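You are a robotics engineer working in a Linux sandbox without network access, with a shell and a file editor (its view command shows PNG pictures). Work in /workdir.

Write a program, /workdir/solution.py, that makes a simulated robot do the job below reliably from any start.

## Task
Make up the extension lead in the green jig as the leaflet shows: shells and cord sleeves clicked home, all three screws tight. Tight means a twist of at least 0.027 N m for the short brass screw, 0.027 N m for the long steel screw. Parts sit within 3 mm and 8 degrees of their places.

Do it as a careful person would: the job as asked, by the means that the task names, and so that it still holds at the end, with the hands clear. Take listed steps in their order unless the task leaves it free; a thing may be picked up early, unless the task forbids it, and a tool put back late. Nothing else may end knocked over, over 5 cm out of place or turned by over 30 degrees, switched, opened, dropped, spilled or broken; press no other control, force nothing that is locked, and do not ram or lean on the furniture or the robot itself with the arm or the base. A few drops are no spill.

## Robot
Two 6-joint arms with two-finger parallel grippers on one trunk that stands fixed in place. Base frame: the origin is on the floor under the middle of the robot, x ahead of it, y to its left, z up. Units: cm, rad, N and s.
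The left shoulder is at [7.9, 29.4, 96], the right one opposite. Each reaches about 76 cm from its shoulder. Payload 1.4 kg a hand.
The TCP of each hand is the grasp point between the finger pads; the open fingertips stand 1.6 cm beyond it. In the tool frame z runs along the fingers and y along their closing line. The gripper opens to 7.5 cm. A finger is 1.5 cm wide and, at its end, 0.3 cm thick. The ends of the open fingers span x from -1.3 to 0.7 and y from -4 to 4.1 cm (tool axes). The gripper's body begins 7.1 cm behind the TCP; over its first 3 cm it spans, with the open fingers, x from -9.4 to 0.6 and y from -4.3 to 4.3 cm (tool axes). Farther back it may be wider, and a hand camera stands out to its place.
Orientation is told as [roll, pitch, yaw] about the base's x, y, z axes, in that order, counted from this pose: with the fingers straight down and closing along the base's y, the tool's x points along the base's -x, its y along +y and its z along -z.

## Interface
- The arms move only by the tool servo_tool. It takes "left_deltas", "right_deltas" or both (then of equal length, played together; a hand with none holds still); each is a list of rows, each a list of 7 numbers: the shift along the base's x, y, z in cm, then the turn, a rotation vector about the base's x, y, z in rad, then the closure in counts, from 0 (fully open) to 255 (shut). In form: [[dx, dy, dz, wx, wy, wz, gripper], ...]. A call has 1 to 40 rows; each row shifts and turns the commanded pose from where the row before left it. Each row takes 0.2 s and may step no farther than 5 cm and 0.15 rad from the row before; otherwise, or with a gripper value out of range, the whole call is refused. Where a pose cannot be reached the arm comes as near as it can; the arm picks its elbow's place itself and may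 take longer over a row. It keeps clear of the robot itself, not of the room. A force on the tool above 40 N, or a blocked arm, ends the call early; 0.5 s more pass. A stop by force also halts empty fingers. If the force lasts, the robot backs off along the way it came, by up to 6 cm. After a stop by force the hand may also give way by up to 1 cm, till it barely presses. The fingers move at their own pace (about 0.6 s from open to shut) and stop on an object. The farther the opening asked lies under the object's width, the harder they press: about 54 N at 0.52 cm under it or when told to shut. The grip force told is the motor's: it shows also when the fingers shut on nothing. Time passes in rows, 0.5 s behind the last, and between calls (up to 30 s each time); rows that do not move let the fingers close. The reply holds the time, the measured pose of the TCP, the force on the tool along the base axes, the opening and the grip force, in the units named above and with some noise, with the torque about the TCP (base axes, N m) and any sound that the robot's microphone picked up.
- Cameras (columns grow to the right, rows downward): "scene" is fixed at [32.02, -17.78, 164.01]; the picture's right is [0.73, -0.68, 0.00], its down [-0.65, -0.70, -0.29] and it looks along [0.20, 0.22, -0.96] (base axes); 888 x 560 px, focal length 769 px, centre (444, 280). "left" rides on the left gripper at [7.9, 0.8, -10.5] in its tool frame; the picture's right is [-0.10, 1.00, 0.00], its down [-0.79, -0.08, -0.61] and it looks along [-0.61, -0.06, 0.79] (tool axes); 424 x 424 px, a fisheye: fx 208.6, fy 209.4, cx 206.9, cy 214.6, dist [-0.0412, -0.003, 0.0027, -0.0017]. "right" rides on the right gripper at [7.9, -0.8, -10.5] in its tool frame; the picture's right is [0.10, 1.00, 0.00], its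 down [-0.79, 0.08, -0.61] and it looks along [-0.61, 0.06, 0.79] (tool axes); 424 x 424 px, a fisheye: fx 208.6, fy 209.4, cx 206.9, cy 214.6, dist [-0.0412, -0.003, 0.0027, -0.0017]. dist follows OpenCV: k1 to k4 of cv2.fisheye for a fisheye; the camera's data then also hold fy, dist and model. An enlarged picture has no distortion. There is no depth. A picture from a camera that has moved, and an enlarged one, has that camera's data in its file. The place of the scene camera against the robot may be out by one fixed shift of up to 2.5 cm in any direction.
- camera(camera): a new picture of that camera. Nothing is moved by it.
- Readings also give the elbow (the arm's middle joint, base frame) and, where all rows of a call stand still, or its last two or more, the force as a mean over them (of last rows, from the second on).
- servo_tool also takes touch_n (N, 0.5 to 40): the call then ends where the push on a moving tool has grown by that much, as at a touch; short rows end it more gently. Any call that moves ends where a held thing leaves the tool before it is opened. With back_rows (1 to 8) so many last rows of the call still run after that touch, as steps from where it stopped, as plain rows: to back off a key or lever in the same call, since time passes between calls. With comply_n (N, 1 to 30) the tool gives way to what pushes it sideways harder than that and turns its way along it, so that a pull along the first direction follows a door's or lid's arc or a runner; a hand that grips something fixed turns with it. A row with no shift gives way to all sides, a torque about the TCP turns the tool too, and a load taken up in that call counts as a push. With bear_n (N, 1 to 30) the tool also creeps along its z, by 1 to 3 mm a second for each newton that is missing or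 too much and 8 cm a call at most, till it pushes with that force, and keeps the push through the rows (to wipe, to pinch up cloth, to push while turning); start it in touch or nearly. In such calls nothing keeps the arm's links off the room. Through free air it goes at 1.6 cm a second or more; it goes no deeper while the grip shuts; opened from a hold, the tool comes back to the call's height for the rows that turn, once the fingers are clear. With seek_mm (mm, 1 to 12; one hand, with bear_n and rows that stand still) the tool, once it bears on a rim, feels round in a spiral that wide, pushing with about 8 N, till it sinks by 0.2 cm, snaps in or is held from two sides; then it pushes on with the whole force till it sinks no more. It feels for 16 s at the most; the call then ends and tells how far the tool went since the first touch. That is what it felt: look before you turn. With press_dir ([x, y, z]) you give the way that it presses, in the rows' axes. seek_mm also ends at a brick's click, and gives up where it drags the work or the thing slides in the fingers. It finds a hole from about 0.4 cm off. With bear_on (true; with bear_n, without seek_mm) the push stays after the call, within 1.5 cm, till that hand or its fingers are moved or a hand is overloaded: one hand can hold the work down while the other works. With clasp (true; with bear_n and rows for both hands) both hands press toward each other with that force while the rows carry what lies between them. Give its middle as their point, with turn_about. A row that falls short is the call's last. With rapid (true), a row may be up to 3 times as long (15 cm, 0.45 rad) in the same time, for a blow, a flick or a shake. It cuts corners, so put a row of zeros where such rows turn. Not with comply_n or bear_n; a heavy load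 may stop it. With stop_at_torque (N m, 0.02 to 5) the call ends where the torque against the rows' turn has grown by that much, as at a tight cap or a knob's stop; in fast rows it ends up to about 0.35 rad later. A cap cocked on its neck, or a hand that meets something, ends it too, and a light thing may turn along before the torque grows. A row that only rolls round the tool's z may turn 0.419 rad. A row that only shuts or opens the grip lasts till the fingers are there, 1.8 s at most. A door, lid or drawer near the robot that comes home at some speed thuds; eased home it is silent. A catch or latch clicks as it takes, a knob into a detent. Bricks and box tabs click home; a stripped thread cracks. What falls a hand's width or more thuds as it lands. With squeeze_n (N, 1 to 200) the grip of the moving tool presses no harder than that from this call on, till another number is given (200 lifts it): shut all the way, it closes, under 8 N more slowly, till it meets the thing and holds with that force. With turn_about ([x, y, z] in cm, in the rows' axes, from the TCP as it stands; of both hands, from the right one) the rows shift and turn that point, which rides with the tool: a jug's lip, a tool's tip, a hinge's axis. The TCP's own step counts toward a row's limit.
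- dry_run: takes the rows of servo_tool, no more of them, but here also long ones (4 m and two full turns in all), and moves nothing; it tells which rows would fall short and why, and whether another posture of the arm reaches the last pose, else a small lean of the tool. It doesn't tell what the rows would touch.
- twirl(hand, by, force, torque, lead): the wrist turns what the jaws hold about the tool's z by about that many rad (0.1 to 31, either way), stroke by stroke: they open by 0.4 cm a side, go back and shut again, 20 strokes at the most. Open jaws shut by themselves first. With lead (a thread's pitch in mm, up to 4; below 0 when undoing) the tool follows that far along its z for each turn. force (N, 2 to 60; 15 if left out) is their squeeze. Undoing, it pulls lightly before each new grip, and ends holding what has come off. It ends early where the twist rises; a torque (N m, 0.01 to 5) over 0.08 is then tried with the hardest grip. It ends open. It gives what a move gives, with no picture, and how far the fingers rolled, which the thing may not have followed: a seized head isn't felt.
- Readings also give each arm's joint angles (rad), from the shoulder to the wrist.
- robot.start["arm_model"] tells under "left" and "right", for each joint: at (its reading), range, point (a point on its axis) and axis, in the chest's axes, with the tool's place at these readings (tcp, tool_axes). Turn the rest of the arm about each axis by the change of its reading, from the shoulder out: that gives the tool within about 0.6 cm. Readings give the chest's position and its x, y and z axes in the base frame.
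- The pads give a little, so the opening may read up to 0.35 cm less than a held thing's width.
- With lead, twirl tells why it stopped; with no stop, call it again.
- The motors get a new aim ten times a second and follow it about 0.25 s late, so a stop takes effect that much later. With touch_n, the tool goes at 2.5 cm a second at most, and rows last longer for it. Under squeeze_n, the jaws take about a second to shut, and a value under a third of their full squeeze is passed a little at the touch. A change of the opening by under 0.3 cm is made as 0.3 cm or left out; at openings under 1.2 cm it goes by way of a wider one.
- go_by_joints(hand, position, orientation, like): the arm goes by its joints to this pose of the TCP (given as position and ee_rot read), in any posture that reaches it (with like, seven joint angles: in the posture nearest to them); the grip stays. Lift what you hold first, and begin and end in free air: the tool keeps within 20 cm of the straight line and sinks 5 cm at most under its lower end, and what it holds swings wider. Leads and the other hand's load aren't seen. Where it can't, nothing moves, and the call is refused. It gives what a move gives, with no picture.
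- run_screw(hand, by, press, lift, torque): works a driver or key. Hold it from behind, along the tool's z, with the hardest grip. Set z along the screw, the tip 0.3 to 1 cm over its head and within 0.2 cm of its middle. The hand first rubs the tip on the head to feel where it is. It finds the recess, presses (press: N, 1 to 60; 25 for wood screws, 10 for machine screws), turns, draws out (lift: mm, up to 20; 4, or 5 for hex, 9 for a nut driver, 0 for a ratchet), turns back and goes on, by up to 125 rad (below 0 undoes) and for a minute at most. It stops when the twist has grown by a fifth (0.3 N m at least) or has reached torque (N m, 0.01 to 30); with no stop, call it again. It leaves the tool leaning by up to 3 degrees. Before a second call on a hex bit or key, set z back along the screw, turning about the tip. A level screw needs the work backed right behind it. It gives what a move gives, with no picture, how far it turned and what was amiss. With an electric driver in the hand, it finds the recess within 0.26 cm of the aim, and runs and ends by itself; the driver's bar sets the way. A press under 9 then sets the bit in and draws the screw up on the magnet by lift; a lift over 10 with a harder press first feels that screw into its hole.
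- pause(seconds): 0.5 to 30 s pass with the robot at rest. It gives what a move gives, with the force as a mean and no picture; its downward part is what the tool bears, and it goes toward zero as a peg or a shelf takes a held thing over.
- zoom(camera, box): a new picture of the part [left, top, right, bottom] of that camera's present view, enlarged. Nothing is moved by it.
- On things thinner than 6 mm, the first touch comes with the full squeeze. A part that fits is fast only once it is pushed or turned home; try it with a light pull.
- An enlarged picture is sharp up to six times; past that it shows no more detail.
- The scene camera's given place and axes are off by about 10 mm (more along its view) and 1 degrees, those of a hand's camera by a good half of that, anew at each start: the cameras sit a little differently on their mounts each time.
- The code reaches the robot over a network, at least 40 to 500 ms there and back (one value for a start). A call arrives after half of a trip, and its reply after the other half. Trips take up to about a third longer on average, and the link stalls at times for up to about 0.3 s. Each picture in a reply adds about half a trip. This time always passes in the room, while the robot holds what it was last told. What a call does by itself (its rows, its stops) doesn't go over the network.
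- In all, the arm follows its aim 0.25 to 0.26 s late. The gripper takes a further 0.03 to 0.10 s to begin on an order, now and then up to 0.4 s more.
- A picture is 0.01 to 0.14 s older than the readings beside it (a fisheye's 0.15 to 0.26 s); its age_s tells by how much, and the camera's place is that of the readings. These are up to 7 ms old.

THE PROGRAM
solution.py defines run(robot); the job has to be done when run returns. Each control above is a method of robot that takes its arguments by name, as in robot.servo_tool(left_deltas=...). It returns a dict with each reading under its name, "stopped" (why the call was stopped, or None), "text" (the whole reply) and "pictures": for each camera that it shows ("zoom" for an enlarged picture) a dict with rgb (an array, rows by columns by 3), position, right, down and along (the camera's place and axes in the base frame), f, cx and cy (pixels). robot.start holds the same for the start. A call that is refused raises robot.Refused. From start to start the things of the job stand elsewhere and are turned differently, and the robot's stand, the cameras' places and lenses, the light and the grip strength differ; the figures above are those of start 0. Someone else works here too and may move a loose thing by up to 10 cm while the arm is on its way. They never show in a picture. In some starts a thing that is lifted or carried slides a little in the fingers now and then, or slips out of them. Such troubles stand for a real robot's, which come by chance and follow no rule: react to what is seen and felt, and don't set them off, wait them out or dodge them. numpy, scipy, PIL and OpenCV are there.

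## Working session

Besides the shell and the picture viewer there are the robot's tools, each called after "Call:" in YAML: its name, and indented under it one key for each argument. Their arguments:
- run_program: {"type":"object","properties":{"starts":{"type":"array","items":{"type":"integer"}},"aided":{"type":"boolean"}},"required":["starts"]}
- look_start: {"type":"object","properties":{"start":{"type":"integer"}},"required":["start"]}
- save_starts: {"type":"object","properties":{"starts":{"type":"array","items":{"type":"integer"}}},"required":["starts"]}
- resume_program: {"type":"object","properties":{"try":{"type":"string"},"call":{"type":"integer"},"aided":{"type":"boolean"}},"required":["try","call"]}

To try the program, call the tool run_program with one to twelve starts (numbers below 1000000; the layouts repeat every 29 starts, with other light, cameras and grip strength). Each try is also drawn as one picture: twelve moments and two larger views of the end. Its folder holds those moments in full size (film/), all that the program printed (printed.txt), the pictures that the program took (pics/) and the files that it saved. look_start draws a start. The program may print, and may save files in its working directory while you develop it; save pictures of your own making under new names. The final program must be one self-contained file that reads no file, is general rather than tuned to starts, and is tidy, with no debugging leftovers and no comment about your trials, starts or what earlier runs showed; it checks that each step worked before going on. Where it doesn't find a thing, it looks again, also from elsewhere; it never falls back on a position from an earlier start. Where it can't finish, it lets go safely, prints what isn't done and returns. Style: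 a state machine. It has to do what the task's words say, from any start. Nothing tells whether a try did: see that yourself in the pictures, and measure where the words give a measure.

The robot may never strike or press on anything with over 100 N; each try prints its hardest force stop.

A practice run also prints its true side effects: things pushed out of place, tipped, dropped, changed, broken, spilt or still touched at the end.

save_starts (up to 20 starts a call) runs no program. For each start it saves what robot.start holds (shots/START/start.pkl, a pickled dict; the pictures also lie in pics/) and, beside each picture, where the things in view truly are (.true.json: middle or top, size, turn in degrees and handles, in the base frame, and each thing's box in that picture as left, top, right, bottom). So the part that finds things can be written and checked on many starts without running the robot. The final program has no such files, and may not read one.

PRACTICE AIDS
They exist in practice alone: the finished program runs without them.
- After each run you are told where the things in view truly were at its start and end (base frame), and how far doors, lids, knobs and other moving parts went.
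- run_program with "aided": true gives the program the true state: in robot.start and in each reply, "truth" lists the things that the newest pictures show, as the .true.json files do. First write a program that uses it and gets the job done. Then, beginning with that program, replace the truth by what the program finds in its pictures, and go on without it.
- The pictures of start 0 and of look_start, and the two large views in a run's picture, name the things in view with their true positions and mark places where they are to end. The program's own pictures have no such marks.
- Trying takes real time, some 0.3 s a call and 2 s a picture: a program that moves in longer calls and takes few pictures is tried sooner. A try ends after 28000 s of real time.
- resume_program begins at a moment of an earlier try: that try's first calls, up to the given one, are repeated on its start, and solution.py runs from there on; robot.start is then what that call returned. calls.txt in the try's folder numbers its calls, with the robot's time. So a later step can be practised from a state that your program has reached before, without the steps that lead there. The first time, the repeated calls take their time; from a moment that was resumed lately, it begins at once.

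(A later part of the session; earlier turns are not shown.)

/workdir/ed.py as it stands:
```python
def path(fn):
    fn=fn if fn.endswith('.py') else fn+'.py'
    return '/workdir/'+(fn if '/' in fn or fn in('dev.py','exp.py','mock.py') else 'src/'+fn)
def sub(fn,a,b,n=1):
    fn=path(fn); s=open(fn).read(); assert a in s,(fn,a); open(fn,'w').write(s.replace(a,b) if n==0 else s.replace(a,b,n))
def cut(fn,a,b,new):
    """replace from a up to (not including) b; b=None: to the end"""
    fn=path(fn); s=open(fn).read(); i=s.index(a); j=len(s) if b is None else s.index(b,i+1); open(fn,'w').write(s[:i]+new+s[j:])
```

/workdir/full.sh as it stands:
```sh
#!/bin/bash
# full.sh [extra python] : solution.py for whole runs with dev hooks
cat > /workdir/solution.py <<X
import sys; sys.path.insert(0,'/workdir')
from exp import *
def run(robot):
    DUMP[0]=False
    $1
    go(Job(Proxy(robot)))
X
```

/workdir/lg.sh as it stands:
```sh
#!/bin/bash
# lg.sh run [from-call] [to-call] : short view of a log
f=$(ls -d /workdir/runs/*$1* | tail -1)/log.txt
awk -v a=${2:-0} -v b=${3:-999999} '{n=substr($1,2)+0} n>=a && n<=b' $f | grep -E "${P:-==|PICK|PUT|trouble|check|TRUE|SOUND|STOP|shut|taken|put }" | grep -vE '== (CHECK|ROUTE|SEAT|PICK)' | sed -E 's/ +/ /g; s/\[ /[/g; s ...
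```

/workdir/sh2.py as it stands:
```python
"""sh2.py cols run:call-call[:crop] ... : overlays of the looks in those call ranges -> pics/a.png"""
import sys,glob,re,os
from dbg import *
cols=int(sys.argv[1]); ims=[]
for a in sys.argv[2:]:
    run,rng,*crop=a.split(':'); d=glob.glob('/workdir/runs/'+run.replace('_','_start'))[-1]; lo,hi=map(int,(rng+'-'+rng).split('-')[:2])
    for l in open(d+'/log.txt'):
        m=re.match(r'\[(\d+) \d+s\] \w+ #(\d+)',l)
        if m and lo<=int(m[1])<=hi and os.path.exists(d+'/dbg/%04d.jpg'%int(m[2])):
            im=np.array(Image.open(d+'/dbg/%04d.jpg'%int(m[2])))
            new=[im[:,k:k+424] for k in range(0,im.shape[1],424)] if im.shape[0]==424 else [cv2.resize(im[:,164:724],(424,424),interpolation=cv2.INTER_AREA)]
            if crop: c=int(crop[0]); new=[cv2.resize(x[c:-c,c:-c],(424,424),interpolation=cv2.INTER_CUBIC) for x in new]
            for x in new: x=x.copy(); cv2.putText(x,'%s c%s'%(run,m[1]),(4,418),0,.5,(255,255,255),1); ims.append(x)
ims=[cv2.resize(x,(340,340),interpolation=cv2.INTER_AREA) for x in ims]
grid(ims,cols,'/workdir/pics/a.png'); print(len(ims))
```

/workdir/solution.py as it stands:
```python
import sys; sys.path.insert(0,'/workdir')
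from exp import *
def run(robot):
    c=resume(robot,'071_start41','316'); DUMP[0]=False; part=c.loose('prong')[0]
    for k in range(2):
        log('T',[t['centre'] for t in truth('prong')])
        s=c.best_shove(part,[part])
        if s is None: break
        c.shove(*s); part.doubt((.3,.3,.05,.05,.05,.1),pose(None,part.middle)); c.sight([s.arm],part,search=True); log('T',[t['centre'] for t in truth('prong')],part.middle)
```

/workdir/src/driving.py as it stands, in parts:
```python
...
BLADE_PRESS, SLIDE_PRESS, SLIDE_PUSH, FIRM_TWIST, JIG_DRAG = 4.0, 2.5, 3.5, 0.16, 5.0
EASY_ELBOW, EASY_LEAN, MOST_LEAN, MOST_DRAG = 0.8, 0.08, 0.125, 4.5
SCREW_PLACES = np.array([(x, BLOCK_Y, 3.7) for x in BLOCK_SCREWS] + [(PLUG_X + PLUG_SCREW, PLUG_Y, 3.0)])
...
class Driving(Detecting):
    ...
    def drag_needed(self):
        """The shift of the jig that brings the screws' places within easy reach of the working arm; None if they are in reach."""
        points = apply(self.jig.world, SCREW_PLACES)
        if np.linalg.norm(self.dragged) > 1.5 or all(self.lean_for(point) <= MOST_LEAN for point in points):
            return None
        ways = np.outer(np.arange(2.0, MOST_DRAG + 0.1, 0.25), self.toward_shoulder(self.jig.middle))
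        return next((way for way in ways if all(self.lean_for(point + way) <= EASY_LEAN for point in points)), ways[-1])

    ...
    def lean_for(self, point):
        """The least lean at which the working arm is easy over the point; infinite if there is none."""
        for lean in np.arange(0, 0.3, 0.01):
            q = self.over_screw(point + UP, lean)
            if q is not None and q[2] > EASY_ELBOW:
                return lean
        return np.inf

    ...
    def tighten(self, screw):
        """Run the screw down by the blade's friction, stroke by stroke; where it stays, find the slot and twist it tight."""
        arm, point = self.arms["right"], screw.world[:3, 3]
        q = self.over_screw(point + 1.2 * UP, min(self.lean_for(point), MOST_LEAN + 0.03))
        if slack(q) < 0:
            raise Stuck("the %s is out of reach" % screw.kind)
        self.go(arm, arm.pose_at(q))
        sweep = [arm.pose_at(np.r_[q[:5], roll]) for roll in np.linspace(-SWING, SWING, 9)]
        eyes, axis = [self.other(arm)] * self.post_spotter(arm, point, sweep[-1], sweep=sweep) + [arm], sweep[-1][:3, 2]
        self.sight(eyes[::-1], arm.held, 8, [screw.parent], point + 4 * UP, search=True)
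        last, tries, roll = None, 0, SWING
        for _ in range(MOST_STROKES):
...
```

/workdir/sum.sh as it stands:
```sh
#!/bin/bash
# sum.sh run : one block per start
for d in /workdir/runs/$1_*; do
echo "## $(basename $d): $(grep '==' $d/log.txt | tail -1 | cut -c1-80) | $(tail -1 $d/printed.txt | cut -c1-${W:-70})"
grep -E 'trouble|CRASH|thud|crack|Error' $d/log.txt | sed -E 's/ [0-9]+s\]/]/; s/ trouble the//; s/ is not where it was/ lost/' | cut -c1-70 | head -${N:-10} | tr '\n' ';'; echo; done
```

```bash
cd /workdir && python3 - <<'E'
from ed import sub
sub('driving.py','EASY_ELBOW, EASY_LEAN, MOST_LEAN, MOST_DRAG = 0.8, 0.08, 0.125, 4.5','EASY_ELBOW, EASY_LEAN, FAIR_LEAN, MOST_LEAN, MOST_DRAG = 0.8, 0.025, 0.065, 0.155, 4.5')
sub('driving.py','all(self.lean_for(point) <= MOST_LEAN for point in points)','all(self.lean_for(point) <= FAIR_LEAN for point in points)')
sub('driving.py','min(self.lean_for(point), MOST_LEAN + 0.03)','min(self.lean_for(point), MOST_LEAN)')
E
cat exp.py; cat src/plan.py
```

```text
from dev import *
TOP=Job
Grip.rough=False
def resume(robot,run,name):
    cell=load(robot,glob.glob('/workdir/runs/*'+run+'*')[-1]+'/cp_%s.pkl'%name)
    for k,v in dict(berth=BERTH,dragged=np.zeros(3),heard=cell.clicks,jammed=False,grip=None,failed=None,jig_home=None,stowed=True,false_leads=[],unregistered=[],unlearnt=[],unsurveyed=[],overview=[]).items(): cell.__dict__.setdefault(k,v)
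    for a in cell.arms.values():
        if 'cast' not in a.__dict__: a.cast=a.wood-(0.16,0.32)
    if not isinstance(getattr(cell,'last_seen',0),dict): cell.last_seen={}
    for p in cell.parts: p.__dict__.setdefault('turns',0.); p.__dict__.setdefault('snaps',0)
    if getattr(cell,'part',None) is not None and cell.todo and cell.state.name=='ROUTE': cell.route=Route(cell,cell.part,cell.goal())
    return cell
def truth(name):
    t=getattr(ROB[0],'last_truth',[]); t=t if isinstance(t,list) else t.get('things',[])
    return [x for x in t if name in x.get('name','')]
def views(cell,arm,point,radius,n=3,dist=15,free=(),rays=None):
    rays=rays or []; point=np.array(point,float)
    for k in range(n):
        c,T=cell.vantage(arm,point,dist,rays)
        if T is None: break
        cell.go(arm,T); rays.append(unit(point-arm.camera.world[:3,3])); cell.look(arm,point,radius,free)
        for b in free: log(short(b),tw(b.T),np.sqrt(np.diag(b.cov)))
def gdesc(h): 
    T=h.T; return '%s tilt=%s x=%s open=%.2f cost=%.2f gT=%s w=%.2f drop=%.2f'%(h.arm.side,np.degrees(np.arcsin(T[2,:2])).round(0),T[:2,0].round(1),h.opening,h.cost,h.grip.T[:3,3].round(2),h.grip.width,h.drop)
_pick,_put=Handling.pick,Handling.put
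def pick(s,part,hold,*a,**k): log('PICK',gdesc(hold),tw(part.world)); return _pick(s,part,hold,*a,**k)
def put(s,hold,onto,seat,*a,**k): log('PUT',gdesc(hold),tw(seat)); return _put(s,hold,onto,seat,*a,**k)
Handling.pick,Handling.put=pick,put
def truelog(cell):
    if cell.state.name in('CHECK','NEXT') and (cell.part is not None) and cell.part.kind!='screwdriver':
        J=truth('board'); 
        if not J: return
        Jx,Jy=J[0]['centre'][0],J[0]['centre'][1]+3; key=cell.part.kind.split(); key=key[0]+' cord' if 'sleeve' in key else cell.part.kind
        o=[np.array([-(t['centre'][1]-Jy),t['centre'][0]-Jx,t['centre'][2]-73,(t.get('yaw',0)+270)%360-180,t.get('tilt',0)]) for t in truth(key) if 'centre' in t]
        if o: log('TRUE',min(o,key=lambda v:np.linalg.norm(v[:3]-cell.part.middle)),'est',cell.part.middle.round(2))
HOOK[0]=truelog
def go(cell):
    import dev; dev.T0=time.time()
    try: cell.run()
    except Enough: log('ENOUGH')
    except Exception:
        import traceback; log('CRASH',traceback.format_exc())
from passing import *

# ---------------------------------------------------------------- choosing grips and ways

MAP_CORNER, MAP_CELL = np.array([-60.0, -22.0]), 0.2
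PASS_COST, STAGE_COST = 0.8, 1.6

Shove = namedtuple("Shove", "body way on_top arm T point")


class Goal:
    """The seats of a part on another body, the height above them at which it enters, and those at which it may be let go."""

    def __init__(self, onto, seats, mouth, drops):
        self.onto, self.seats, self.mouth, self.drops = onto, seats, mouth, np.arange(drops[0], drops[1] + 0.01, 0.1)


def reach(arm, P, grip):
    """What a grip on a part at P costs at the least."""
    return np.inf if grip.T[:3, 2] @ P[2, :3] > -0.4 else strain(arm, P @ grip.T, raised(P @ grip.T, HOVER))


class Planner(Passing):
    def heights(self, *but):
        """A function that tells the height of the highest known thing at each point."""
        grid = np.full((220, 500), TABLE_Z, np.float32)
        pieces = [apply(b.world, piece) for b in self.obstacles(self.room, *but) for piece in b.solid.pieces]
        for corners in sorted(pieces, key=lambda c: c[:, 2].max()):
            outline = cv2.convexHull(np.round((corners[:, :2] - MAP_CORNER) / MAP_CELL).astype(np.int32))
            cv2.fillConvexPoly(grid, outline, float(corners[:, 2].max()))

        def height(points):
            cells = np.clip(np.round((np.asarray(points)[..., :2] - MAP_CORNER) / MAP_CELL).astype(int), 0, (499, 219))
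            return grid[cells[..., 1], cells[..., 0]]
        return height

    def stages(self, part, R):
        """Poses, each with a cost, in which the part could lie, resting like that, free and level on the board or the jig."""
        height, rest = self.heights(part), lying(part.kind, R)
        half = apply(rest, part.solid.corners).max(0)[:2]
        grid = np.array(list(product(*(np.linspace(-1, 1, int(4 * h) + 8) for h in half), [0])))
        spots = np.array(list(product(np.arange(-29, 4.1, 0.5), np.arange(-9, 6.1, 0.5), [0])))
        spots[:, 2] = height(spots)
        spots = spots[(np.abs(spots[:, 2]) < 0.1) | (np.abs(spots[:, 2] - JIG_CLEAR) < 0.1)]

        def levels(size, yaw):
            return height(spots[:, None] + (grid * np.r_[size, 0]) @ rz(yaw).T) - spots[:, 2:]

        poses = []
        for yaw in np.radians(np.arange(0, 180, 30)):
            around = [levels(half + margin, yaw) for margin in (0.3, 0.7, 1.1, 1.5)]
            room = sum((level.max(1) < 0.05) * (0.5 + 0.5 * (level.min(1) > -0.05)) for level in around)
            room *= np.abs(levels(np.maximum(0.7 * half, np.minimum(half + 0.6, 1.2)), yaw)).max(1) < 0.05
            cost, taken = 0.3 * (4 - room) + 0.2 * (spots[:, 2] < 1) + 0.04 * np.maximum(spots[:, 1], 0), []
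            for k in np.argsort(cost)[:np.count_nonzero(room)]:
                if room[k] and len(taken) < 5 and all(np.linalg.norm(spots[k] - spot) > 6 for spot in taken):
                    taken.append(spots[k])
                    poses += [(cost[k], pose(rz(yaw + turn), spots[k]) @ rest) for turn in (0, np.pi)]
        return poses

    def set_down(self, arm):
        """Lay the held part on a free place, however it lies between the fingers."""
        part, options = arm.held, []
        places = sorted(self.stages(part, rests(part.kind)[0]), key=lambda place: place[0])[:40:2]
        for (cost, P), yaw, pitch in product(places, np.radians(np.arange(0, 360, 45)), PITCHES):
            T = pose(rz(yaw) @ DOWN @ ry(pitch))
            corners = [apply(*pair) for pair in ((T @ part.T, part.solid.corners), (T, FINGERS[1].corners))]
            middle, ground = apply(T @ part.T, part.solid.middle), apply(P, part.solid.corners)[:, 2].min()
            lowest = np.vstack(corners)[:, 2].min()
            T = shift(*(apply(P, part.solid.middle) - middle)[:2], ground + 0.2 - lowest) @ T
            options.append((cost + middle[2] - lowest, T))

        def judge(item):
            cost, T = item
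            cost += strain(arm, T, raised(T, HOVER))
            return cost < np.inf and gap(arm.solids(T, arm.width + 1.2, True), self.obstacles(), 0.1) >= 0.1 and (cost, T)

        T = cheapest([(option[0], option) for option in options], judge)[1]
        if T is None:
            raise Stuck("there is no place for the %s" % part.kind)
        self.go(arm, raised(T, HOVER))
        arm.set_on(T, within=0.25)
        self.let_go(arm, arm.width + 1.2)

    def any_hold(self, part, seed):
        """A Hold with which to take a part out of an awkward place or posture, or None; another seed favours other holds."""
        def judge(pair):
            hold = self.hold(pair[0], part, part.world, pair[1], PICK_DROPS + (0.14, 0.2))
            return hold and (hold.cost + pair[1].cost + random.uniform(0, 0.15 * seed), hold)

        random = np.random.default_rng(seed)
        pairs = product(self.arms.values(), GRIPS[part.kind] + list(rough_grips(part.solid, part.world)))
        return cheapest([(grip.cost + reach(arm, part.world, grip), (arm, grip)) for arm, grip in pairs], judge, patience=6)[1]

    def cramp(self, part):
        """A cost for what stands round a part, and for there being no hold on it."""
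        height, corners = self.heights(part), apply(part.world, part.solid.outline[::len(part.solid.outline) // 30])
        around = np.array([rz(k * np.pi / 4)[0] * margin for k in range(8) for margin in (0.3, 0.6, 0.9, 1.2)])
        held = any(self.hold(arm, part, part.world, grip, PICK_DROPS[-1:]) for arm, grip in product(self.arms.values(), GRIPS[part.kind]))
        return 6 * np.mean(height(corners[:, None] + around) > corners[:, 2].min() + 0.15) + 1.5 * (not held)

    def shover(self, body, way, steps, ground):
        """The cost and a Shove that takes a body through the steps: by a fingertip behind it, or else by one that bears on it."""
        def fits_at(arm, T):
            room = min(gap(arm.solids(raised(T, z), 0.0), things + [body] * (not on_top), 0.2) for z in (0.15 * (not on_top), 0.8))
            return room > 0.03 and min(room, *(gap(arm.solids(step @ T, 0.0), things, 0.2) for step in steps[2::2]))

        things, points, across = self.obstacles(body), apply(body.world, body.solid.outline), np.cross(UP, way)
        turns, length = np.arctan2(way[1], way[0]) + np.radians([90, 180, 270]), steps[-1][:3, 3] @ way
        back, on_top = np.r_[body.middle[:2], ground + 0.06] + way * ((points - body.middle) @ way).min(), False
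        for aside, behind in product((0, 0.3, -0.3, 0.55, -0.55), (0.55, 0.9)):
            cost, how = self.fingertip(back + aside * across - behind * way, turns, fits_at, WIDE)
            if how is not None:
                return 0.3 * cost + 0.5 * abs(aside), Shove(body, way * (length + behind - 0.3), on_top, *how)
        on_top = True
        for ahead, aside in product((0, 0.15, 0.3), (0, 0.4, -0.4, 0.8, -0.8)):
            spot = body.middle + aside * across + ahead * way
            under = points[(np.abs((points - spot) @ way) < 0.2) & (np.abs((points - spot) @ across) < 0.4)]
            if len(under) and under[:, 2].max() > body.middle[2] + 0.1:
                cost, how = self.fingertip(np.r_[spot[:2], under[:, 2].max()], turns, fits_at)
                if how is not None:
                    return 0.4 * length + 0.3 * cost + 0.5 * abs(aside) + ahead, Shove(body, way * length, on_top, *how)
        return np.inf, None

    def best_shove(self, part, loose):
        """The Shove of a part, or of a loose one beside it, that makes most room round the part; or None."""
        def judge(item):
            cost, body, way, steps = item
            extra, shove = self.shover(body, way, steps, height(body.middle))
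            return shove and (cost + extra, shove)

        options, height = [], self.heights(*loose)
        for body in (b for b in loose if b is part or gap([(part.world, part.solid)], [b], 1.0) < 1.0):
            start, things = body.T, self.obstacles(body)
            along = start[:3, 2] if "screw" in body.kind else start[:3, 0]
            for turn, length in product(np.arange(8) * np.pi / 4, (0.6, 1.5, 2.7, 4.2)):
                way = rz(turn) @ unit(along * (1, 1, 0))
                steps = [shift(*t * way + 0.12 * UP) for t in np.arange(0, length + 0.1, 0.3)]
                rooms = [gap([(step @ start, body.solid)], things, 0.1) for step in steps]
                track = body.middle + np.outer(np.arange(0.3, length + 0.4, 0.3), way)
                if min(rooms) > rooms[0] - 0.03 and np.ptp(height(track)) < 0.1 and track[-1, 1] > min(TABLE_EDGE + 0.6, track[0, 1]):
                    body.T = shift(*length * way) @ start
                    cost = self.cramp(part) + 0.08 * length + 0.3 * abs(np.sin(2 * turn))
                    options.append((cost, (cost, body, way, steps)))
                    body.T = start
        return cheapest(options, judge, patience=3)[1]

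    def shove(self, body, way, on_top, arm, T, point):
        """Slide a body over the ground with the shut fingers."""
        self.note("shove", body.kind, way, on_top, arm.side, T[:3, 0], T[:3, 2])
        T = self.come_over(arm, T, point, body)
        idle = arm.lower(raised(T, -0.4 if on_top else -0.1), point)
        arm.nudge((0.55 if on_top else 1) * idle * UP, step=0.5)
        T = shift(*(T - arm.T)[:2, 3], 0) @ arm.T
        for share in np.linspace(0, 1, int(np.linalg.norm(way) / 0.6) + 2)[1:]:
            arm.settle(shift(*share * way) @ T, point, within=(0.15, 0.15, 0.1), angle=0.04, tries=6 if on_top else 2)
        lag = arm.base[:3, :3] @ (arm.command - arm.read)[:3, 3]
        arm.nudge(-max(0.4, lag @ unit(way)) * unit(way))
        arm.rise(HOVER)
        body.T = shift(*way / 2) @ body.T


class Route:
    """Finds the cheapest way for a part to its goal: with one grip, from hand to hand, or by laying it down between."""

    def __init__(self, cell, part, goal):
        self.cell, self.part, self.goal = cell, part, goal
        self.pairs = list(product(cell.arms.values(), GRIPS[part.kind]))
        self.finish, self.passing, self.least, self.stages = map(cache, (self.finish, self.passing, self.least, self.stages))

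    def least(self, arm, grip):
        return min(reach(arm, self.goal.onto.world @ seat, grip) for seat in self.goal.seats)

    def bound(self, arm, grip):
        return min(self.least(arm, grip), PASS_COST + 0.5)

    def finish(self, arm, grip):
        """The cost, and the Hold and the seat, for seating the part with this grip."""
        def judge(seat):
            hold = self.cell.hold(arm, self.part, self.goal.onto.world @ seat, grip, self.goal.drops)
            return hold and (hold.cost, (hold, seat))

        return cheapest([(reach(arm, self.goal.onto.world @ seat, grip), seat) for seat in self.goal.seats], judge)

    def passing(self, giver, give, need=0.27):
        """The cost and the Meeting for passing the part to a grip with which the other hand can seat it."""
        taker = self.cell.other(giver)

        def judge(item):
            grip, S = item
            cost = PASS_COST + grip.cost + self.finish(taker, grip)[0]
            meeting = cost < np.inf and self.cell.meeting(self.part, giver, give, Grip(S @ grip.T, grip.width), need)
            return meeting and (cost + meeting.cost, meeting)

        options = [(PASS_COST + 0.5 + grip.cost + self.least(taker, grip) + 0.5 * abs((S @ grip.T)[:3, 2] @ give.T[:3, 2]), (grip, S))
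                   for grip, S in product(GRIPS[self.part.kind], likenesses(self.part.kind))]
        return cheapest(options, judge)

    def onward(self, arm, grip):
        cost = self.finish(arm, grip)[0]
        return cost if cost < PASS_COST + 1 else min(cost, self.passing(arm, grip)[0])

    def taking(self, P):
        """The cost and the Hold for taking the part at P, so that it need not be laid down again."""
        def judge(pair):
            hold = self.cell.hold(pair[0], self.part, P, pair[1], PICK_DROPS)
            return hold and (hold.cost + pair[1].cost + self.onward(*pair), hold)

        options = [(grip.cost + reach(arm, P, grip), (arm, grip)) for arm, grip in self.pairs]
        return cheapest([(cost + self.bound(*pair), pair) for cost, pair in options if cost < np.inf], judge)

    def stages(self, k):
        """Places where the part could lie in its k-th way, each with a lower bound of what it costs from there."""
        found = []
        for cost, P in self.cell.stages(self.part, rests(self.part.kind)[k]):
            options = [(grip.cost + reach(arm, P, grip), (arm, grip)) for arm, grip in self.pairs if grip.cost < 1.2]
            options = [(own + self.bound(*pair), (own, pair)) for own, pair in options if own < np.inf]
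            found.append((cost, cheapest(options, lambda item: (item[0] + self.onward(*item[1]), item))[0], P))
        return found

    def laying(self, arm, grip, limit=np.inf):
        """The cost, and the Hold and the part's pose, for laying it down from this grip where it can be taken better."""
        def judge(item):
            cost, P, S = item
            hold = self.cell.hold(arm, self.part, P @ S, grip, np.arange(0, 0.7, 0.1))
            return hold and (STAGE_COST + cost + hold.cost + self.taking(P)[0], (hold, P @ S))

        options = []
        for k, R in enumerate(rests(self.part.kind)):
            S = min(likenesses(self.part.kind), key=lambda S: (R @ S[:3, :3] @ grip.T[:3, 2])[2])
            if (R @ S[:3, :3] @ grip.T[:3, 2])[2] < -0.5:
                options += [(STAGE_COST + cost + ahead + reach(arm, P @ S, grip), (cost, P, S)) for cost, ahead, P in self.stages(k)]
        return cheapest(options, judge, limit, 3)

    def first_hold(self):
        """The cost, and the Hold with which to take the part where it lies (or None)."""
        P = self.part.world
        cost, best = self.taking(P)
        if cost > STAGE_COST + 0.8:
            for arm in self.cell.arms.values():
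                options = sorted(((grip.cost + reach(arm, P, grip), grip) for grip in GRIPS[self.part.kind]), key=lambda o: o[0])
                holds = filter(None, (self.cell.hold(arm, self.part, P, grip, PICK_DROPS) for bound, grip in options if bound < np.inf))
                for hold in islice(holds, 3):
                    own = hold.cost + hold.grip.cost
                    cost, best = min((cost, best), (own + self.laying(arm, hold.grip, cost - own)[0], hold), key=lambda o: o[0])
        self.cell.note("route", self.part.kind, cost)
        return cost, best

    def next_step(self, arm):
        """What to do with the held part: ("SEAT", (Hold, seat)), ("PASS", Meeting) or ("LAY", (Hold, pose))."""
        present, meant = arm.present_grip(), arm.meant_grip
        near = np.linalg.norm(twist(inv(meant.T) @ present.T) * (1, 1, 1, 2, 2, 2)) < 0.25
        for grip in [meant, present][::1 if near else -1]:
            cost, how = self.finish(arm, grip)
            steps = [("SEAT", cost + (how is not None and reach(arm, self.goal.onto.world @ how[1], present)), how)]
            if steps[0][1] > PASS_COST + 2:
                steps.append(("PASS", *self.passing(arm, grip, 0.27 if grip is meant else 0.15)))
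                steps.append(("LAY", *self.laying(arm, grip, min(step[1] for step in steps) - 0.7)))
            name, cost, how = min(steps, key=lambda step: step[1])
            self.cell.note("step", name, cost, near)
            if cost < np.inf:
                return name, how
        raise Stuck("the %s cannot be taken on as it is held" % self.part.kind)
```

```bash
cd /workdir && cat dev.py | head -120; ./full.sh 'LIMIT[:]=[6600,"prong"]'
```

```text
"""development harness: logging, overlays, checkpoints"""
import os
os.environ['OMP_NUM_THREADS']='1'; os.environ['OPENBLAS_NUM_THREADS']='1'
import sys; sys.path.insert(0,'/workdir'); sys.path.insert(0,'/workdir/src')
from dbg import *
from job import *
cv2.setNumThreads(1)
class Enough(BaseException): pass
LIMIT=[1500]; HOOK=[None]; DUMP=[True]; LOG=None; N=[0]; ROB=[None]; T0=time.time()
def log(*a):
    global LOG
    if LOG is None: LOG=open('log.txt','w'); os.makedirs('dbg',exist_ok=True)
    print('[%d %.0fs]'%(ROB[0].calls if ROB[0] else 0,ROB[0].t if ROB[0] else 0),*[(np.round(x,3) if isinstance(x,(float,np.floating,np.ndarray)) else x) for x in a],file=LOG,flush=True)
class Proxy:
    def __init__(s,r,calls=0): s.r=r; s.start=r.start; s.calls=calls; s.t=0; s.Refused=r.Refused; s.truth={}; s.see(r.start); ROB[0]=s
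    def see(s,r):
        s.t=r.get('time_s',s.t)
        if r.get('truth'): s.last_truth=r['truth']
    def __getattr__(s,k):
        if k.startswith('__') or k in('r','last_truth'): raise AttributeError(k)
        def f(**a):
            r=getattr(s.r,k)(**a); s.calls+=1; s.see(r)
            if r.get('stopped'): log('STOPPED',r['stopped'])
            for l in r['text'].split('\n'):
                if 'sound' in l or 'heard' in l or 'click' in l or 'thud' in l or 'crack' in l: log('SOUND',l[:200])
            return r
        return f
def short(b): return getattr(b,'kind','f' if b.solid in FINGERS.values() else 'hand')
def note(self,what,*a):
    if len(a)>=2 and isinstance(a[1],Fit):
        arm,fit=a[:2]; N[0]+=1
        seen=list(dict.fromkeys(r[0] for r in fit.tally)); L=fit.lengths
        log(what,'#%d'%N[0],arm.side[0],'/'.join('%.2f'%fit.share(None,v[0]) for v in fit.views),'u2=%.0f'%(fit.u@fit.u),' '.join('%s:%.2f/%d(%.0f)'%(short(b).replace(' shell','').replace(' ','_'),fit.share(b),L(b)[1],fit.evidence(b)) for b in seen if b in fit.free[:2] or short(b) in ('jig','f')),'|',' '.join(short(b)[0]+':'+','.join('%.2f'%v if k<3 else '%.1f'%v for k,v in enumerate(tw(inv(s)@b.T))) for s,b in list(zip(fit.start,fit.free))[:3] if not any(b is v[0].camera for v in fit.views) and np.abs(tw(inv(s)@b.T)).max()>0 or what=='camera'),*a[2:])
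        if DUMP[0]:
            fr={}
            def frozen(b):
                if id(b) not in fr: fr[id(b)]=Body(b.world,b.solid); fr[id(b)].kind=short(b)
                return fr[id(b)]
            Pk(open('dbg/%04d.pkl'%N[0],'wb')).dump([(dict(rgb=sh.rgb,f=sh.f,cx=sh.c[0]+.5,cy=sh.c[1]+.5),sh.camera.world,[frozen(b) for b in seen_],[frozen(b) for b in scr if b.solid in SOLIDS.values() or b.solid in FINGERS.values()]) for sh,seen_,scr in fit.views])
        ims=[overlay(sh,seen,scr,label='#%d %s %.2f'%(N[0],what,fit.share())) for sh,seen,scr in fit.views]
        Image.fromarray(np.hstack(ims)).save('dbg/%04d.jpg'%N[0],quality=92)
    elif what=='state':
        log('==',a[0],self.todo[0].kind if self.todo else '','real %.0f cpu %.0f'%(time.time()-T0,time.process_time()))
        if a[0] in ('NEXT','PRESS','CHECK','FETCH','TIGHTEN','STOW','RECOVER','FIND','PICK','ROUTE'):
            r,h,self.route,self.how=self.route,self.how,None,None; save(self,'%d'%ROB[0].calls,False); self.route,self.how=r,h
        if HOOK[0]: HOOK[0](self)
        if time.time()-T0>LIMIT[0] or a[0] in LIMIT[1:] or a[0]=='NEXT' and self.wanted in LIMIT[1:]: raise Enough
    elif what=='closeups':
        N[0]+=1; log('closeups #%d'%N[0]); r,h,self.route,self.how=self.route,self.how,None,None; Pk(open('dbg/cu%04d.pkl'%N[0],'wb')).dump(((self,*a),0)); self.route,self.how=r,h
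    elif what!='travel':
        log(what,*a)
        if what=='trouble' and not isinstance(a[0],Stuck):
            import traceback; log('CRASH',''.join(traceback.format_exception(a[0]))[-900:])
        if what=='trouble' and 'is to be seen' in str(a[0]) or time.time()-T0>LIMIT[0]+400: raise Enough
Cell.note=note
def snap(cell,point,half=74,name=''):
    """scene camera zoom near a board point, for my own eyes"""
    r=cell.robot; p=r.start['pictures'].get('scene') or getattr(cell,'scene',None) or r.camera(camera='scene')['pictures']['scene']; cell.scene=p
    d=apply(inv(cell.arms['right'].base),point)-p['position']; z=d@p['along']; u,v=p['f']*(d@p['right'])/z+p['cx'],p['f']*(d@p['down'])/z+p['cy']
    h=int(half*.63); u=int(np.clip(u,half,888-half)); v=int(np.clip(v,h,560-h)); N[0]+=1
    q=r.zoom(camera='scene',box=[u-half,v-h,u+half,v+h]); Image.fromarray(q['pictures']['zoom']['rgb']).save('dbg/%04d.jpg'%N[0],quality=92); log('snap #%d'%N[0],name); return q
def _getstate(s): d=dict(s.__dict__); d.pop('image'); return d
def _setstate(s,d): s.__dict__.update(d); s.image=cv2.GaussianBlur(s.rgb.astype(np.float32),(0,0),0.7)
Shot.__getstate__=_getstate; Shot.__setstate__=_setstate
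class Pk(pickle.Pickler):
    def persistent_id(s,o):
        if isinstance(o,Proxy): return 'robot'
        if isinstance(o,Solid):
            for k,v in SOLIDS.items():
                if v is o: return 'S:'+k
            for k,v in FINGERS.items():
                if v is o: return 'F:%d'%k
def save(obj,name,say=True):
    say and log('CHECKPOINT',name); Pk(open('cp_%s.pkl'%name,'wb')).dump((obj,ROB[0].calls))
def undump(fn):
    class U(pickle.Unpickler):
        def persistent_load(s,i): return SOLIDS[i[2:]] if i[0]=='S' else FINGERS[int(i[2:])]
    return [(Shot(p,Body(T),np.array([.08,.08])),seen,scr) for p,T,seen,scr in U(open(fn,'rb')).load()]
def load(robot,fn):
    px=Proxy(robot)
    class U(pickle.Unpickler):
        def find_class(s,m,n):
            if n=='Step':
                class Old:
                    def __new__(c,kind,*a): return next(t for t in LEAFLET if t.kind==kind)
                return Old
            return super().find_class(m,n)
        def persistent_load(s,i): return px if i=='robot' else SOLIDS[i[2:]] if i[0]=='S' else FINGERS[int(i[2:])]
    obj,px.calls=U(open(fn,'rb')).load(); return obj

TR=None
_send=Arm.send
def send(self,commands,**o):
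    global TR
    if TR is None: TR=open('trace.txt','w')
    pt=(0,0,TIP_Z); c0,r0=apply(self.base@self.command,pt),apply(self.base@self.read,pt); q0=self.q; R0=self.read; C0=self.command
    try: res=_send(self,commands,**o)
    except Stuck as e: print(ROB[0].calls,self.side[0],'EXC',e,self.q.round(2),file=TR,flush=True); raise
    c1,r1=apply(self.base@self.command,pt),apply(self.base@self.read,pt); f=lambda v,n=2:' '.join('%*.*f'%(n+4,n,x) for x in v)
    qc=inverse(self.side,self.command); qc=self.q if qc is None else qc
    print('%d %s n%-2d cmd %s | got %s | lag %s | F %s | qlag %s | at %s w%.2f'%(ROB[0].calls,self.side[0],len(commands),f(c1-c0),f(r1-r0),f(c1-r1),f(self.force,1),f(np.degrees(qc-self.q)),f(apply(self.T,pt)),self.width),o or '',res or '',file=TR,flush=True)
    return res
Arm.send=send
```

Call:
run_program:
  starts: [42,43]
  aided: true

```text
start 42: the program ran to its end; ended at 2944 s after 1599 calls; force stops 0; side effects: none; picture: runs/079_start42/film.png
truly, at the start (base frame, cm): brass prong middle [52.1, 3.1, 73.3], turned 13.0 degrees; brass contact rail middle [46.1, 21.7, 72.9], turned 117.0 degrees; brass prong middle [41.9, -7.2, 72.3], turned 87.0 degrees; brass contact rail middle [52.8, 27.1, 72.5], turned 12.0 degrees; white lower shell middle [60.8, -0.5, 74.0], turned -90.0 degrees; cream lower shell middle [61.0, 8.5, 74.0], turned -90.0 degrees; white upper shell middle [54.6, -0.5, 74.0], turned -90.0 degrees; cream upper shell middle [51.5, 29.1, 72.6], turned 11.0 degrees; white cord sleeve middle [57.0, -26.1, 74.0], turned -90.0 degrees; black cord sleeve middle [51.2, -26.6, 74.0], turned -90.0 degrees; long steel screw middle [56.9, 15.6, 73.2], turned 165.0 degrees; long steel screw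 middle [54.4, 6.0, 73.2], turned -65.0 degrees; green jig middle [53.8, -12.0, 74.4], turned -90.0 degrees; yellow flat screwdriver middle [60.1, 16.8, 79.7], turned -90.0 degrees; lead work board middle [53.8, -15.0, 74.6], turned -90.0 degrees; short grey cord middle [53.8, -39.6, 73.3]
truly, at the end (base frame, cm): brass prong middle [52.0, 3.1, 73.3], turned 13.0 degrees; brass contact rail middle [46.1, 21.8, 72.9], turned 118.0 degrees; brass prong middle [41.9, -7.2, 72.3], turned 87.0 degrees; brass contact rail middle [52.7, 26.6, 72.5], turned 7.0 degrees; white lower shell middle [60.8, -0.5, 74.0], turned -90.0 degrees; cream lower shell middle [48.3, -12.9, 75.0], turned -90.0 degrees; white upper shell middle [54.6, -0.5, 74.0], turned -90.0 degrees; cream upper shell middle [47.5, -12.9, 76.2], turned -90.0 degrees; white cord sleeve middle [57.0, -26.1, 74.0], turned -90.0 degrees; black cord sleeve middle [51.2, -26.6, 74.0], turned -90.0 degrees; long steel screw middle [56.8, 15.5, 73.2], turned -125.0 degrees; long steel screw middle [54.5, 6.0, 73.2], turned 5.0 degrees; stripped cord end middle [67.0, 43.3, 72.7], turned 48.0 degrees; plug cover middle [68.3, 42.0, 73.1], turned 48.0 degrees; cover screw middle [68.7, 41.7, 72.7], turned 48.0 degrees; lead plug middle [68.3, 42.0, 72.4], turned 48.0 degrees
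truly, parts that move: pliers handle turns from 0 (shut) to 36 (open) degrees: 0 at the start, 0 to 0 on the way, -0 at the end

start 43: the program ran to its end; ended at 893 s after 385 calls; force stops 0; side effects: none; picture: runs/079_start43/film.png
truly, at the start (base frame, cm): brass prong middle [50.0, -3.7, 73.8], turned 34.0 degrees; brass contact rail middle [48.8, 3.5, 74.3], turned -90.0 degrees; brass prong middle [42.1, -1.8, 72.4], turned 72.0 degrees; brass contact rail middle [46.5, 21.5, 72.5], turned -29.0 degrees; white lower shell middle [60.8, -5.5, 74.0], turned -90.0 degrees; cream lower shell middle [61.0, 3.5, 74.0], turned -90.0 degrees; white upper shell middle [54.6, -5.5, 74.0], turned -90.0 degrees; cream upper shell middle [54.3, 3.5, 73.6], turned -90.0 degrees; white cord sleeve middle [57.0, -31.1, 74.0], turned -90.0 degrees; black cord sleeve middle [51.2, -31.6, 74.0], turned -90.0 degrees; long steel screw middle [43.8, 11.4, 73.2], turned -7.0 degrees; yellow flat screwdriver middle [60.1, 11.8, 79.7], turned -90.0 degrees; green jig middle [53.8, -17.0, 74.4], turned -90.0 degrees; lead work board middle [53.8, -20.0, 74.6], turned -90.0 degrees; orange tester screwdriver middle [68.0, 15.1, 72.6], turned -12.0 degrees
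truly, at the end (base frame, cm): brass prong middle [49.7, -3.6, 73.3], turned 23.0 degrees; brass contact rail middle [48.8, 3.5, 74.3], turned -90.0 degrees; brass prong middle [42.1, -1.8, 72.4], turned 72.0 degrees; brass contact rail middle [46.5, 21.5, 72.5], turned -29.0 degrees; white lower shell middle [57.0, -19.2, 74.8], turned -90.0 degrees; cream lower shell middle [51.2, -17.0, 74.9], turned -90.0 degrees; white upper shell middle [54.6, -5.5, 74.0], turned -90.0 degrees; cream upper shell middle [54.3, 3.5, 73.6], turned -90.0 degrees; white cord sleeve middle [57.0, -31.1, 74.0], turned -90.0 degrees; black cord sleeve middle [51.2, -31.6, 74.0], turned -90.0 degrees; green jig middle [53.8, -17.0, 74.4], turned -90.0 degrees; lead work board middle [53.8, -20.0, 74.6], turned -90.0 degrees; yellow flat screwdriver middle [60.1, 11.8, 79.7], turned -90.0 degrees; extension lead leaflet middle [77.5, -20.8, 84.4], turned -90.0 degrees; orange tester screwdriver middle [68.0, 15.1, 72.6], turned -12.0 degrees; short grey cord middle [53.8, -44.6, 73.3]
truly, parts that move: pliers handle turns from 0 (shut) to 36 (open) degrees: 0 at the start, 0 to 0 on the way, 0 at the end
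```

```bash
cd /workdir; ./sum.sh 079; P='==|PICK|PUT|trouble|check|TRUE|SOUND|STOP|shut|press' ./lg.sh 079_start42 0 700 | head -90
```

```text
## 079_start42: [1225 2303s] == FIND cream lower shell real 1461 cpu 595 | 
[320] cream lower shell lost;[695] fingers missed the cream lower shell;[779] cream lower shell has slipped out;[975] cream lower shell does not go in;[1155] arms are in each other's way;[1599] trouble no cream lower shell is to be seen;
## 079_start43: [385 893s] == NEXT prong real 513 cpu 202 | 
[274] fingers missed the white lower shell;
[0] == REGISTER cream lower shell real 0 cpu 2
[11] == NEXT cream lower shell real 12 cpu 10
[11] == REGISTER cream lower shell real 12 cpu 10
[22] == NEXT cream lower shell real 25 cpu 16
[22] == LEARN cream lower shell real 25 cpu 16
[34] == NEXT cream lower shell real 40 cpu 21
[34] == LEARN cream lower shell real 40 cpu 21
[58] == NEXT cream lower shell real 72 cpu 36
[58] == SURVEY cream lower shell real 72 cpu 36
[106] == NEXT cream lower shell real 127 cpu 62
[106] == SURVEY cream lower shell real 127 cpu 62
[130] == NEXT cream lower shell real 177 cpu 95
[130] == SURVEY cream lower shell real 177 cpu 95
[180] == NEXT cream lower shell real 275 cpu 154
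[180] == SURVEY cream lower shell real 275 cpu 154
[192] == NEXT cream lower shell real 292 cpu 161
[192] == SURVEY cream lower shell real 292 cpu 161
[229] == NEXT cream lower shell real 344 cpu 185
[229] == DRAG cream lower shell real 344 cpu 185
[245] shut [-0.157 -0.222 0.2 0.006 -0.001 0.002] 4.55 4.6 55.3
[257] PICK left tilt=[-46. 0.] x=[0. -0.7] open=1.86 cost=0.09 gT=[-1.9 -0.65 1.92] w=0.76 drop=0.00 [-20.5 7.2 0.6 0. 0. 0. ]
[276] shut [-0.058 -0.003 0.057 -0.005 0.001 0.001] 0.66 0.76 21.5
[278] PUT left tilt=[-46. -1.] x=[0. -0.7] open=1.86 cost=0.15 gT=[-1.9 -0.65 1.92] w=0.76 drop=0.10 [0. -2.6 1.4 0. 0. 0. ]
[315] TRUE [0.9 -5.5 2. -1. 0. ] est [0.9 -5.36 2.01]
[315] check cream lower shell [-0.039 -0.011 0.238 -0.03 0.012 -0.018] 0.352
[315] == PRESS cream lower shell real 439 cpu 205
[320] trouble the cream lower shell is not where it was
[320] == RECOVER cream lower shell real 448 cpu 207
[387] == FIND cream lower shell real 523 cpu 232
[676] == FREE cream lower shell real 827 cpu 359
[676] PICK left tilt=[-35. -10.] x=[0.5 -0.6] open=2.13 cost=0.25 gT=[4.56 1.58 1.76] w=1.03 drop=0.14 [-41.12 -2.29 -0.72 0.78 1.16 101.24]
[693] shut [-0.03 0.017 -0.065 0.001 -0.001 -0.004] 0.01 1.03 0.0
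[695] trouble the fingers missed the cream lower shell
[695] == RECOVER cream lower shell real 847 cpu 368
```

```bash
cd /workdir && awk '{n=substr($1,2)+0} n>=229 && n<=400' runs/079_start42/log.txt | cut -c1-230 | head -70; python3 sh2.py 4 079_42:300-345:40
```

```text
[229 561s] closeups #85
[229 561s] examined #86 l 0.35/0.61/0.55 u2=3 steel_screw:0.50/1000(51) | s:0.02,-0.01,-0.14,2.8,0.4,1.8 [50, -1]
[229 561s] found steel screw 16.824 0.682 [-27.345   3.867   0.294  -1.333  -0.99   -1.433]
[229 561s] == NEXT cream lower shell real 344 cpu 185
[229 561s] == DRAG cream lower shell real 344 cpu 185
[231 570s] spotter 1.253
[235 579s] look #87 r 0.00/0.63 u2=25 jig:0.69/1472(61) f:0.90/144(24) f:0.89/141(23) | j:-0.09,-0.00,-0.05,-0.1,-1.1,0.0 h:0.07,0.00,-0.00,-0.0,0.1,-0.1 h:-0.20,0.70,-0.23,-0.4,-0.1,0.1
[240 584s] look #88 r 0.00/0.63 u2=3 jig:0.67/1459(59) f:0.90/146(24) f:0.92/147(25) | j:0.01,-0.00,-0.01,0.0,0.0,0.0 h:0.01,0.00,0.00,-0.0,-0.0,0.0 h:-0.03,0.04,0.02,-0.1,-0.1,0.1
[245 593s] shut [-0.157 -0.222  0.2    0.006 -0.001  0.002] 4.55 4.6 55.3
[257 608s] look #89 r 0.00/0.62 u2=5 jig:0.69/1360(59) f:0.77/141(19) f:0.90/105(18) | j:0.07,0.18,-0.00,0.0,-0.0,-0.9 h:0.00,0.02,-0.01,-0.0,-0.0,-0.0 h:0.03,0.11,0.01,-0.1,0.4,-0.1
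[257 608s] == PICK cream lower shell real 375 cpu 192
[257 608s] route cream lower shell 1.958
[257 608s] PICK left tilt=[-46.   0.] x=[ 0.  -0.7] open=1.86 cost=0.09 gT=[-1.9  -0.65  1.92] w=0.76 drop=0.00 [-20.5   7.2   0.6   0.    0.    0. ]
[259 618s] spotter 1.404
[264 628s] look #90 l 0.58/0.00 u2=13 cream_lower:0.64/2498(63) | c:-0.01,0.11,-0.01,-0.6,0.3,-0.2 h:-0.04,0.14,0.03,0.1,0.0,0.3
[264 628s] look #91 l 0.58 u2=13 cream_lower:0.64/2498(63) | c:-0.01,0.11,-0.01,-0.6,0.3,-0.2 h:-0.04,0.14,0.03,0.1,0.0,0.3
[269 634s] look #92 l 0.59/0.00 u2=5 cream_lower:0.64/2459(62) | c:0.00,0.02,-0.00,0.0,-0.1,-0.2 h:0.01,-0.10,-0.03,0.2,0.0,0.1
[269 634s] look #93 l 0.59 u2=5 cream_lower:0.64/2459(62) | c:0.00,0.02,-0.00,0.0,-0.1,-0.2 h:0.01,-0.10,-0.03,0.2,0.0,0.1
[276 644s] shut [-0.058 -0.003  0.057 -0.005  0.001  0.001] 0.66 0.76 21.5
[278 648s] == ROUTE cream lower shell real 396 cpu 196
[278 648s] step SEAT 0.227 True
[278 648s] == SEAT cream lower shell real 396 cpu 196
[278 648s] PUT left tilt=[-46.  -1.] x=[ 0.  -0.7] open=1.86 cost=0.15 gT=[-1.9  -0.65  1.92] w=0.76 drop=0.10 [ 0.  -2.6  1.4  0.   0.   0. ]
[280 658s] spotter 1.313
[284 665s] look #94 l 0.56/0.00 u2=19 jig:0.43/1185(23) cream_lower:0.62/2344(58) | c:0.01,0.08,-0.00,-0.6,-0.1,0.0 j:0.02,-0.00,-0.01,0.0,0.1,0.0 h:-0.15,0.21,0.08,-0.2,0.1,0.1
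[284 665s] look #95 l 0.56 u2=19 jig:0.43/1185(23) cream_lower:0.62/2344(58) | c:0.01,0.08,-0.00,-0.6,-0.1,0.0 j:0.02,-0.00,-0.01,0.0,0.1,0.0 h:-0.15,0.21,0.08,-0.2,0.1,0.1
[288 670s] look #96 l 0.59/0.00 u2=16 jig:0.46/1026(26) cream_lower:0.63/2338(59) | c:-0.00,-0.00,-0.00,0.1,-0.1,-0.4 j:-0.00,-0.00,-0.01,0.1,0.0,-0.0 h:0.06,0.06,0.00,-0.1,0.0,-0.1
[288 670s] look #97 l 0.59 u2=16 jig:0.46/1026(26) cream_lower:0.63/2338(59) | c:-0.00,-0.00,-0.00,0.1,-0.1,-0.4 j:-0.00,-0.00,-0.01,0.1,0.0,-0.0 h:0.06,0.06,0.00,-0.1,0.0,-0.1
[310 697s] put (array([-0.086, -0.039, -0.309]), array([-0.001,  0.   ,  0.002])) [ 2.702  1.799 -0.797]
[315 702s] look #98 l 0.55/0.00 u2=14 jig:0.45/1701(29) cream_lower:0.62/2439(59) | c:-0.04,-0.01,0.24,-1.7,0.7,-1.0 j:0.04,0.08,0.01,0.1,0.0,-0.1 h:-0.01,0.04,-0.03,0.0,0.1,0.1
[315 702s] look #99 l 0.55 u2=14 jig:0.45/1701(29) cream_lower:0.62/2439(59) | c:-0.04,-0.01,0.24,-1.7,0.7,-1.0 j:0.04,0.08,0.01,0.1,0.0,-0.1 h:-0.01,0.04,-0.03,0.0,0.1,0.1
[315 702s] seat cream lower shell [-0.039 -0.011  0.238 -0.03   0.012 -0.018]
[315 702s] == CHECK cream lower shell real 439 cpu 205
[315 702s] TRUE [ 0.9 -5.5  2.  -1.   0. ] est [ 0.9  -5.36  2.01]
[315 702s] check cream lower shell [-0.039 -0.011  0.238 -0.03   0.012 -0.018] 0.352
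[315 702s] == PRESS cream lower shell real 439 cpu 205
[320 721s] look #100 r 0.00 u2=0  | 
[320 721s] look #101 r 0.00 u2=0  | 
[320 721s] trouble the cream lower shell is not where it was
[320 721s] == RECOVER cream lower shell real 448 cpu 207
[325 731s] look #102 r 0.00 u2=0  | 
[326 731s] look #103 r 0.00 u2=0  | 
[330 741s] look #104 r 0.00 u2=0  | 
[331 741s] look #105 r 0.00 u2=0  | 
[335 750s] look #106 r 0.00 u2=0  | 
[336 750s] look #107 r 0.00 u2=0  | 
[337 750s] closeups #108
[337 750s] examined #109 l 0.00/0.00/0.00 u2=0  |  [0, 0]
[337 750s] found cream lower shell 0.0 1.0 [ 0.906 -5.373  1.563 -0.03  -0.003 -0.035]
[340 759s] look #110 r 0.00 u2=0  | 
[341 759s] look #111 r 0.00 u2=0  | 
[342 759s] clues cream lower shell [(70, 1, -5), (54, 1, -9), (54, 0, -9)]
[345 766s] look #112 r 0.00 u2=0  | 
[346 766s] look #113 r 0.00 u2=0  | 
[350 776s] look #114 r 0.00 u2=0  | 
[351 776s] look #115 r 0.00 u2=0  | 
[355 784s] look #116 r 0.00 u2=0  | 
[356 784s] look #117 r 0.00 u2=0  | 
[357 784s] closeups #118
[357 784s] examined #119 l 0.00/0.00/0.00 u2=0  |  [0, 0]
[357 784s] found cream lower shell 0.0 1.0 [ 1.085 -5.25   2.13   0.     0.     0.   ]
[360 792s] look #120 r 0.00 u2=0  | 
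[361 792s] look #121 r 0.00 u2=0  | 
[365 802s] look #122 r 0.00 u2=0  | 
[366 802s] look #123 r 0.00 u2=0  | 
[370 810s] look #124 r 0.00 u2=0  | 
[371 810s] look #125 r 0.00 u2=0  | 
[372 810s] closeups #126
[372 810s] examined #127 l 0.00/0.00/0.00 u2=0  |  [0, 0]
[372 810s] found cream lower shell 0.0 1.0 [ 1.885 -9.525  0.299  0.     0.     3.054]
17
```

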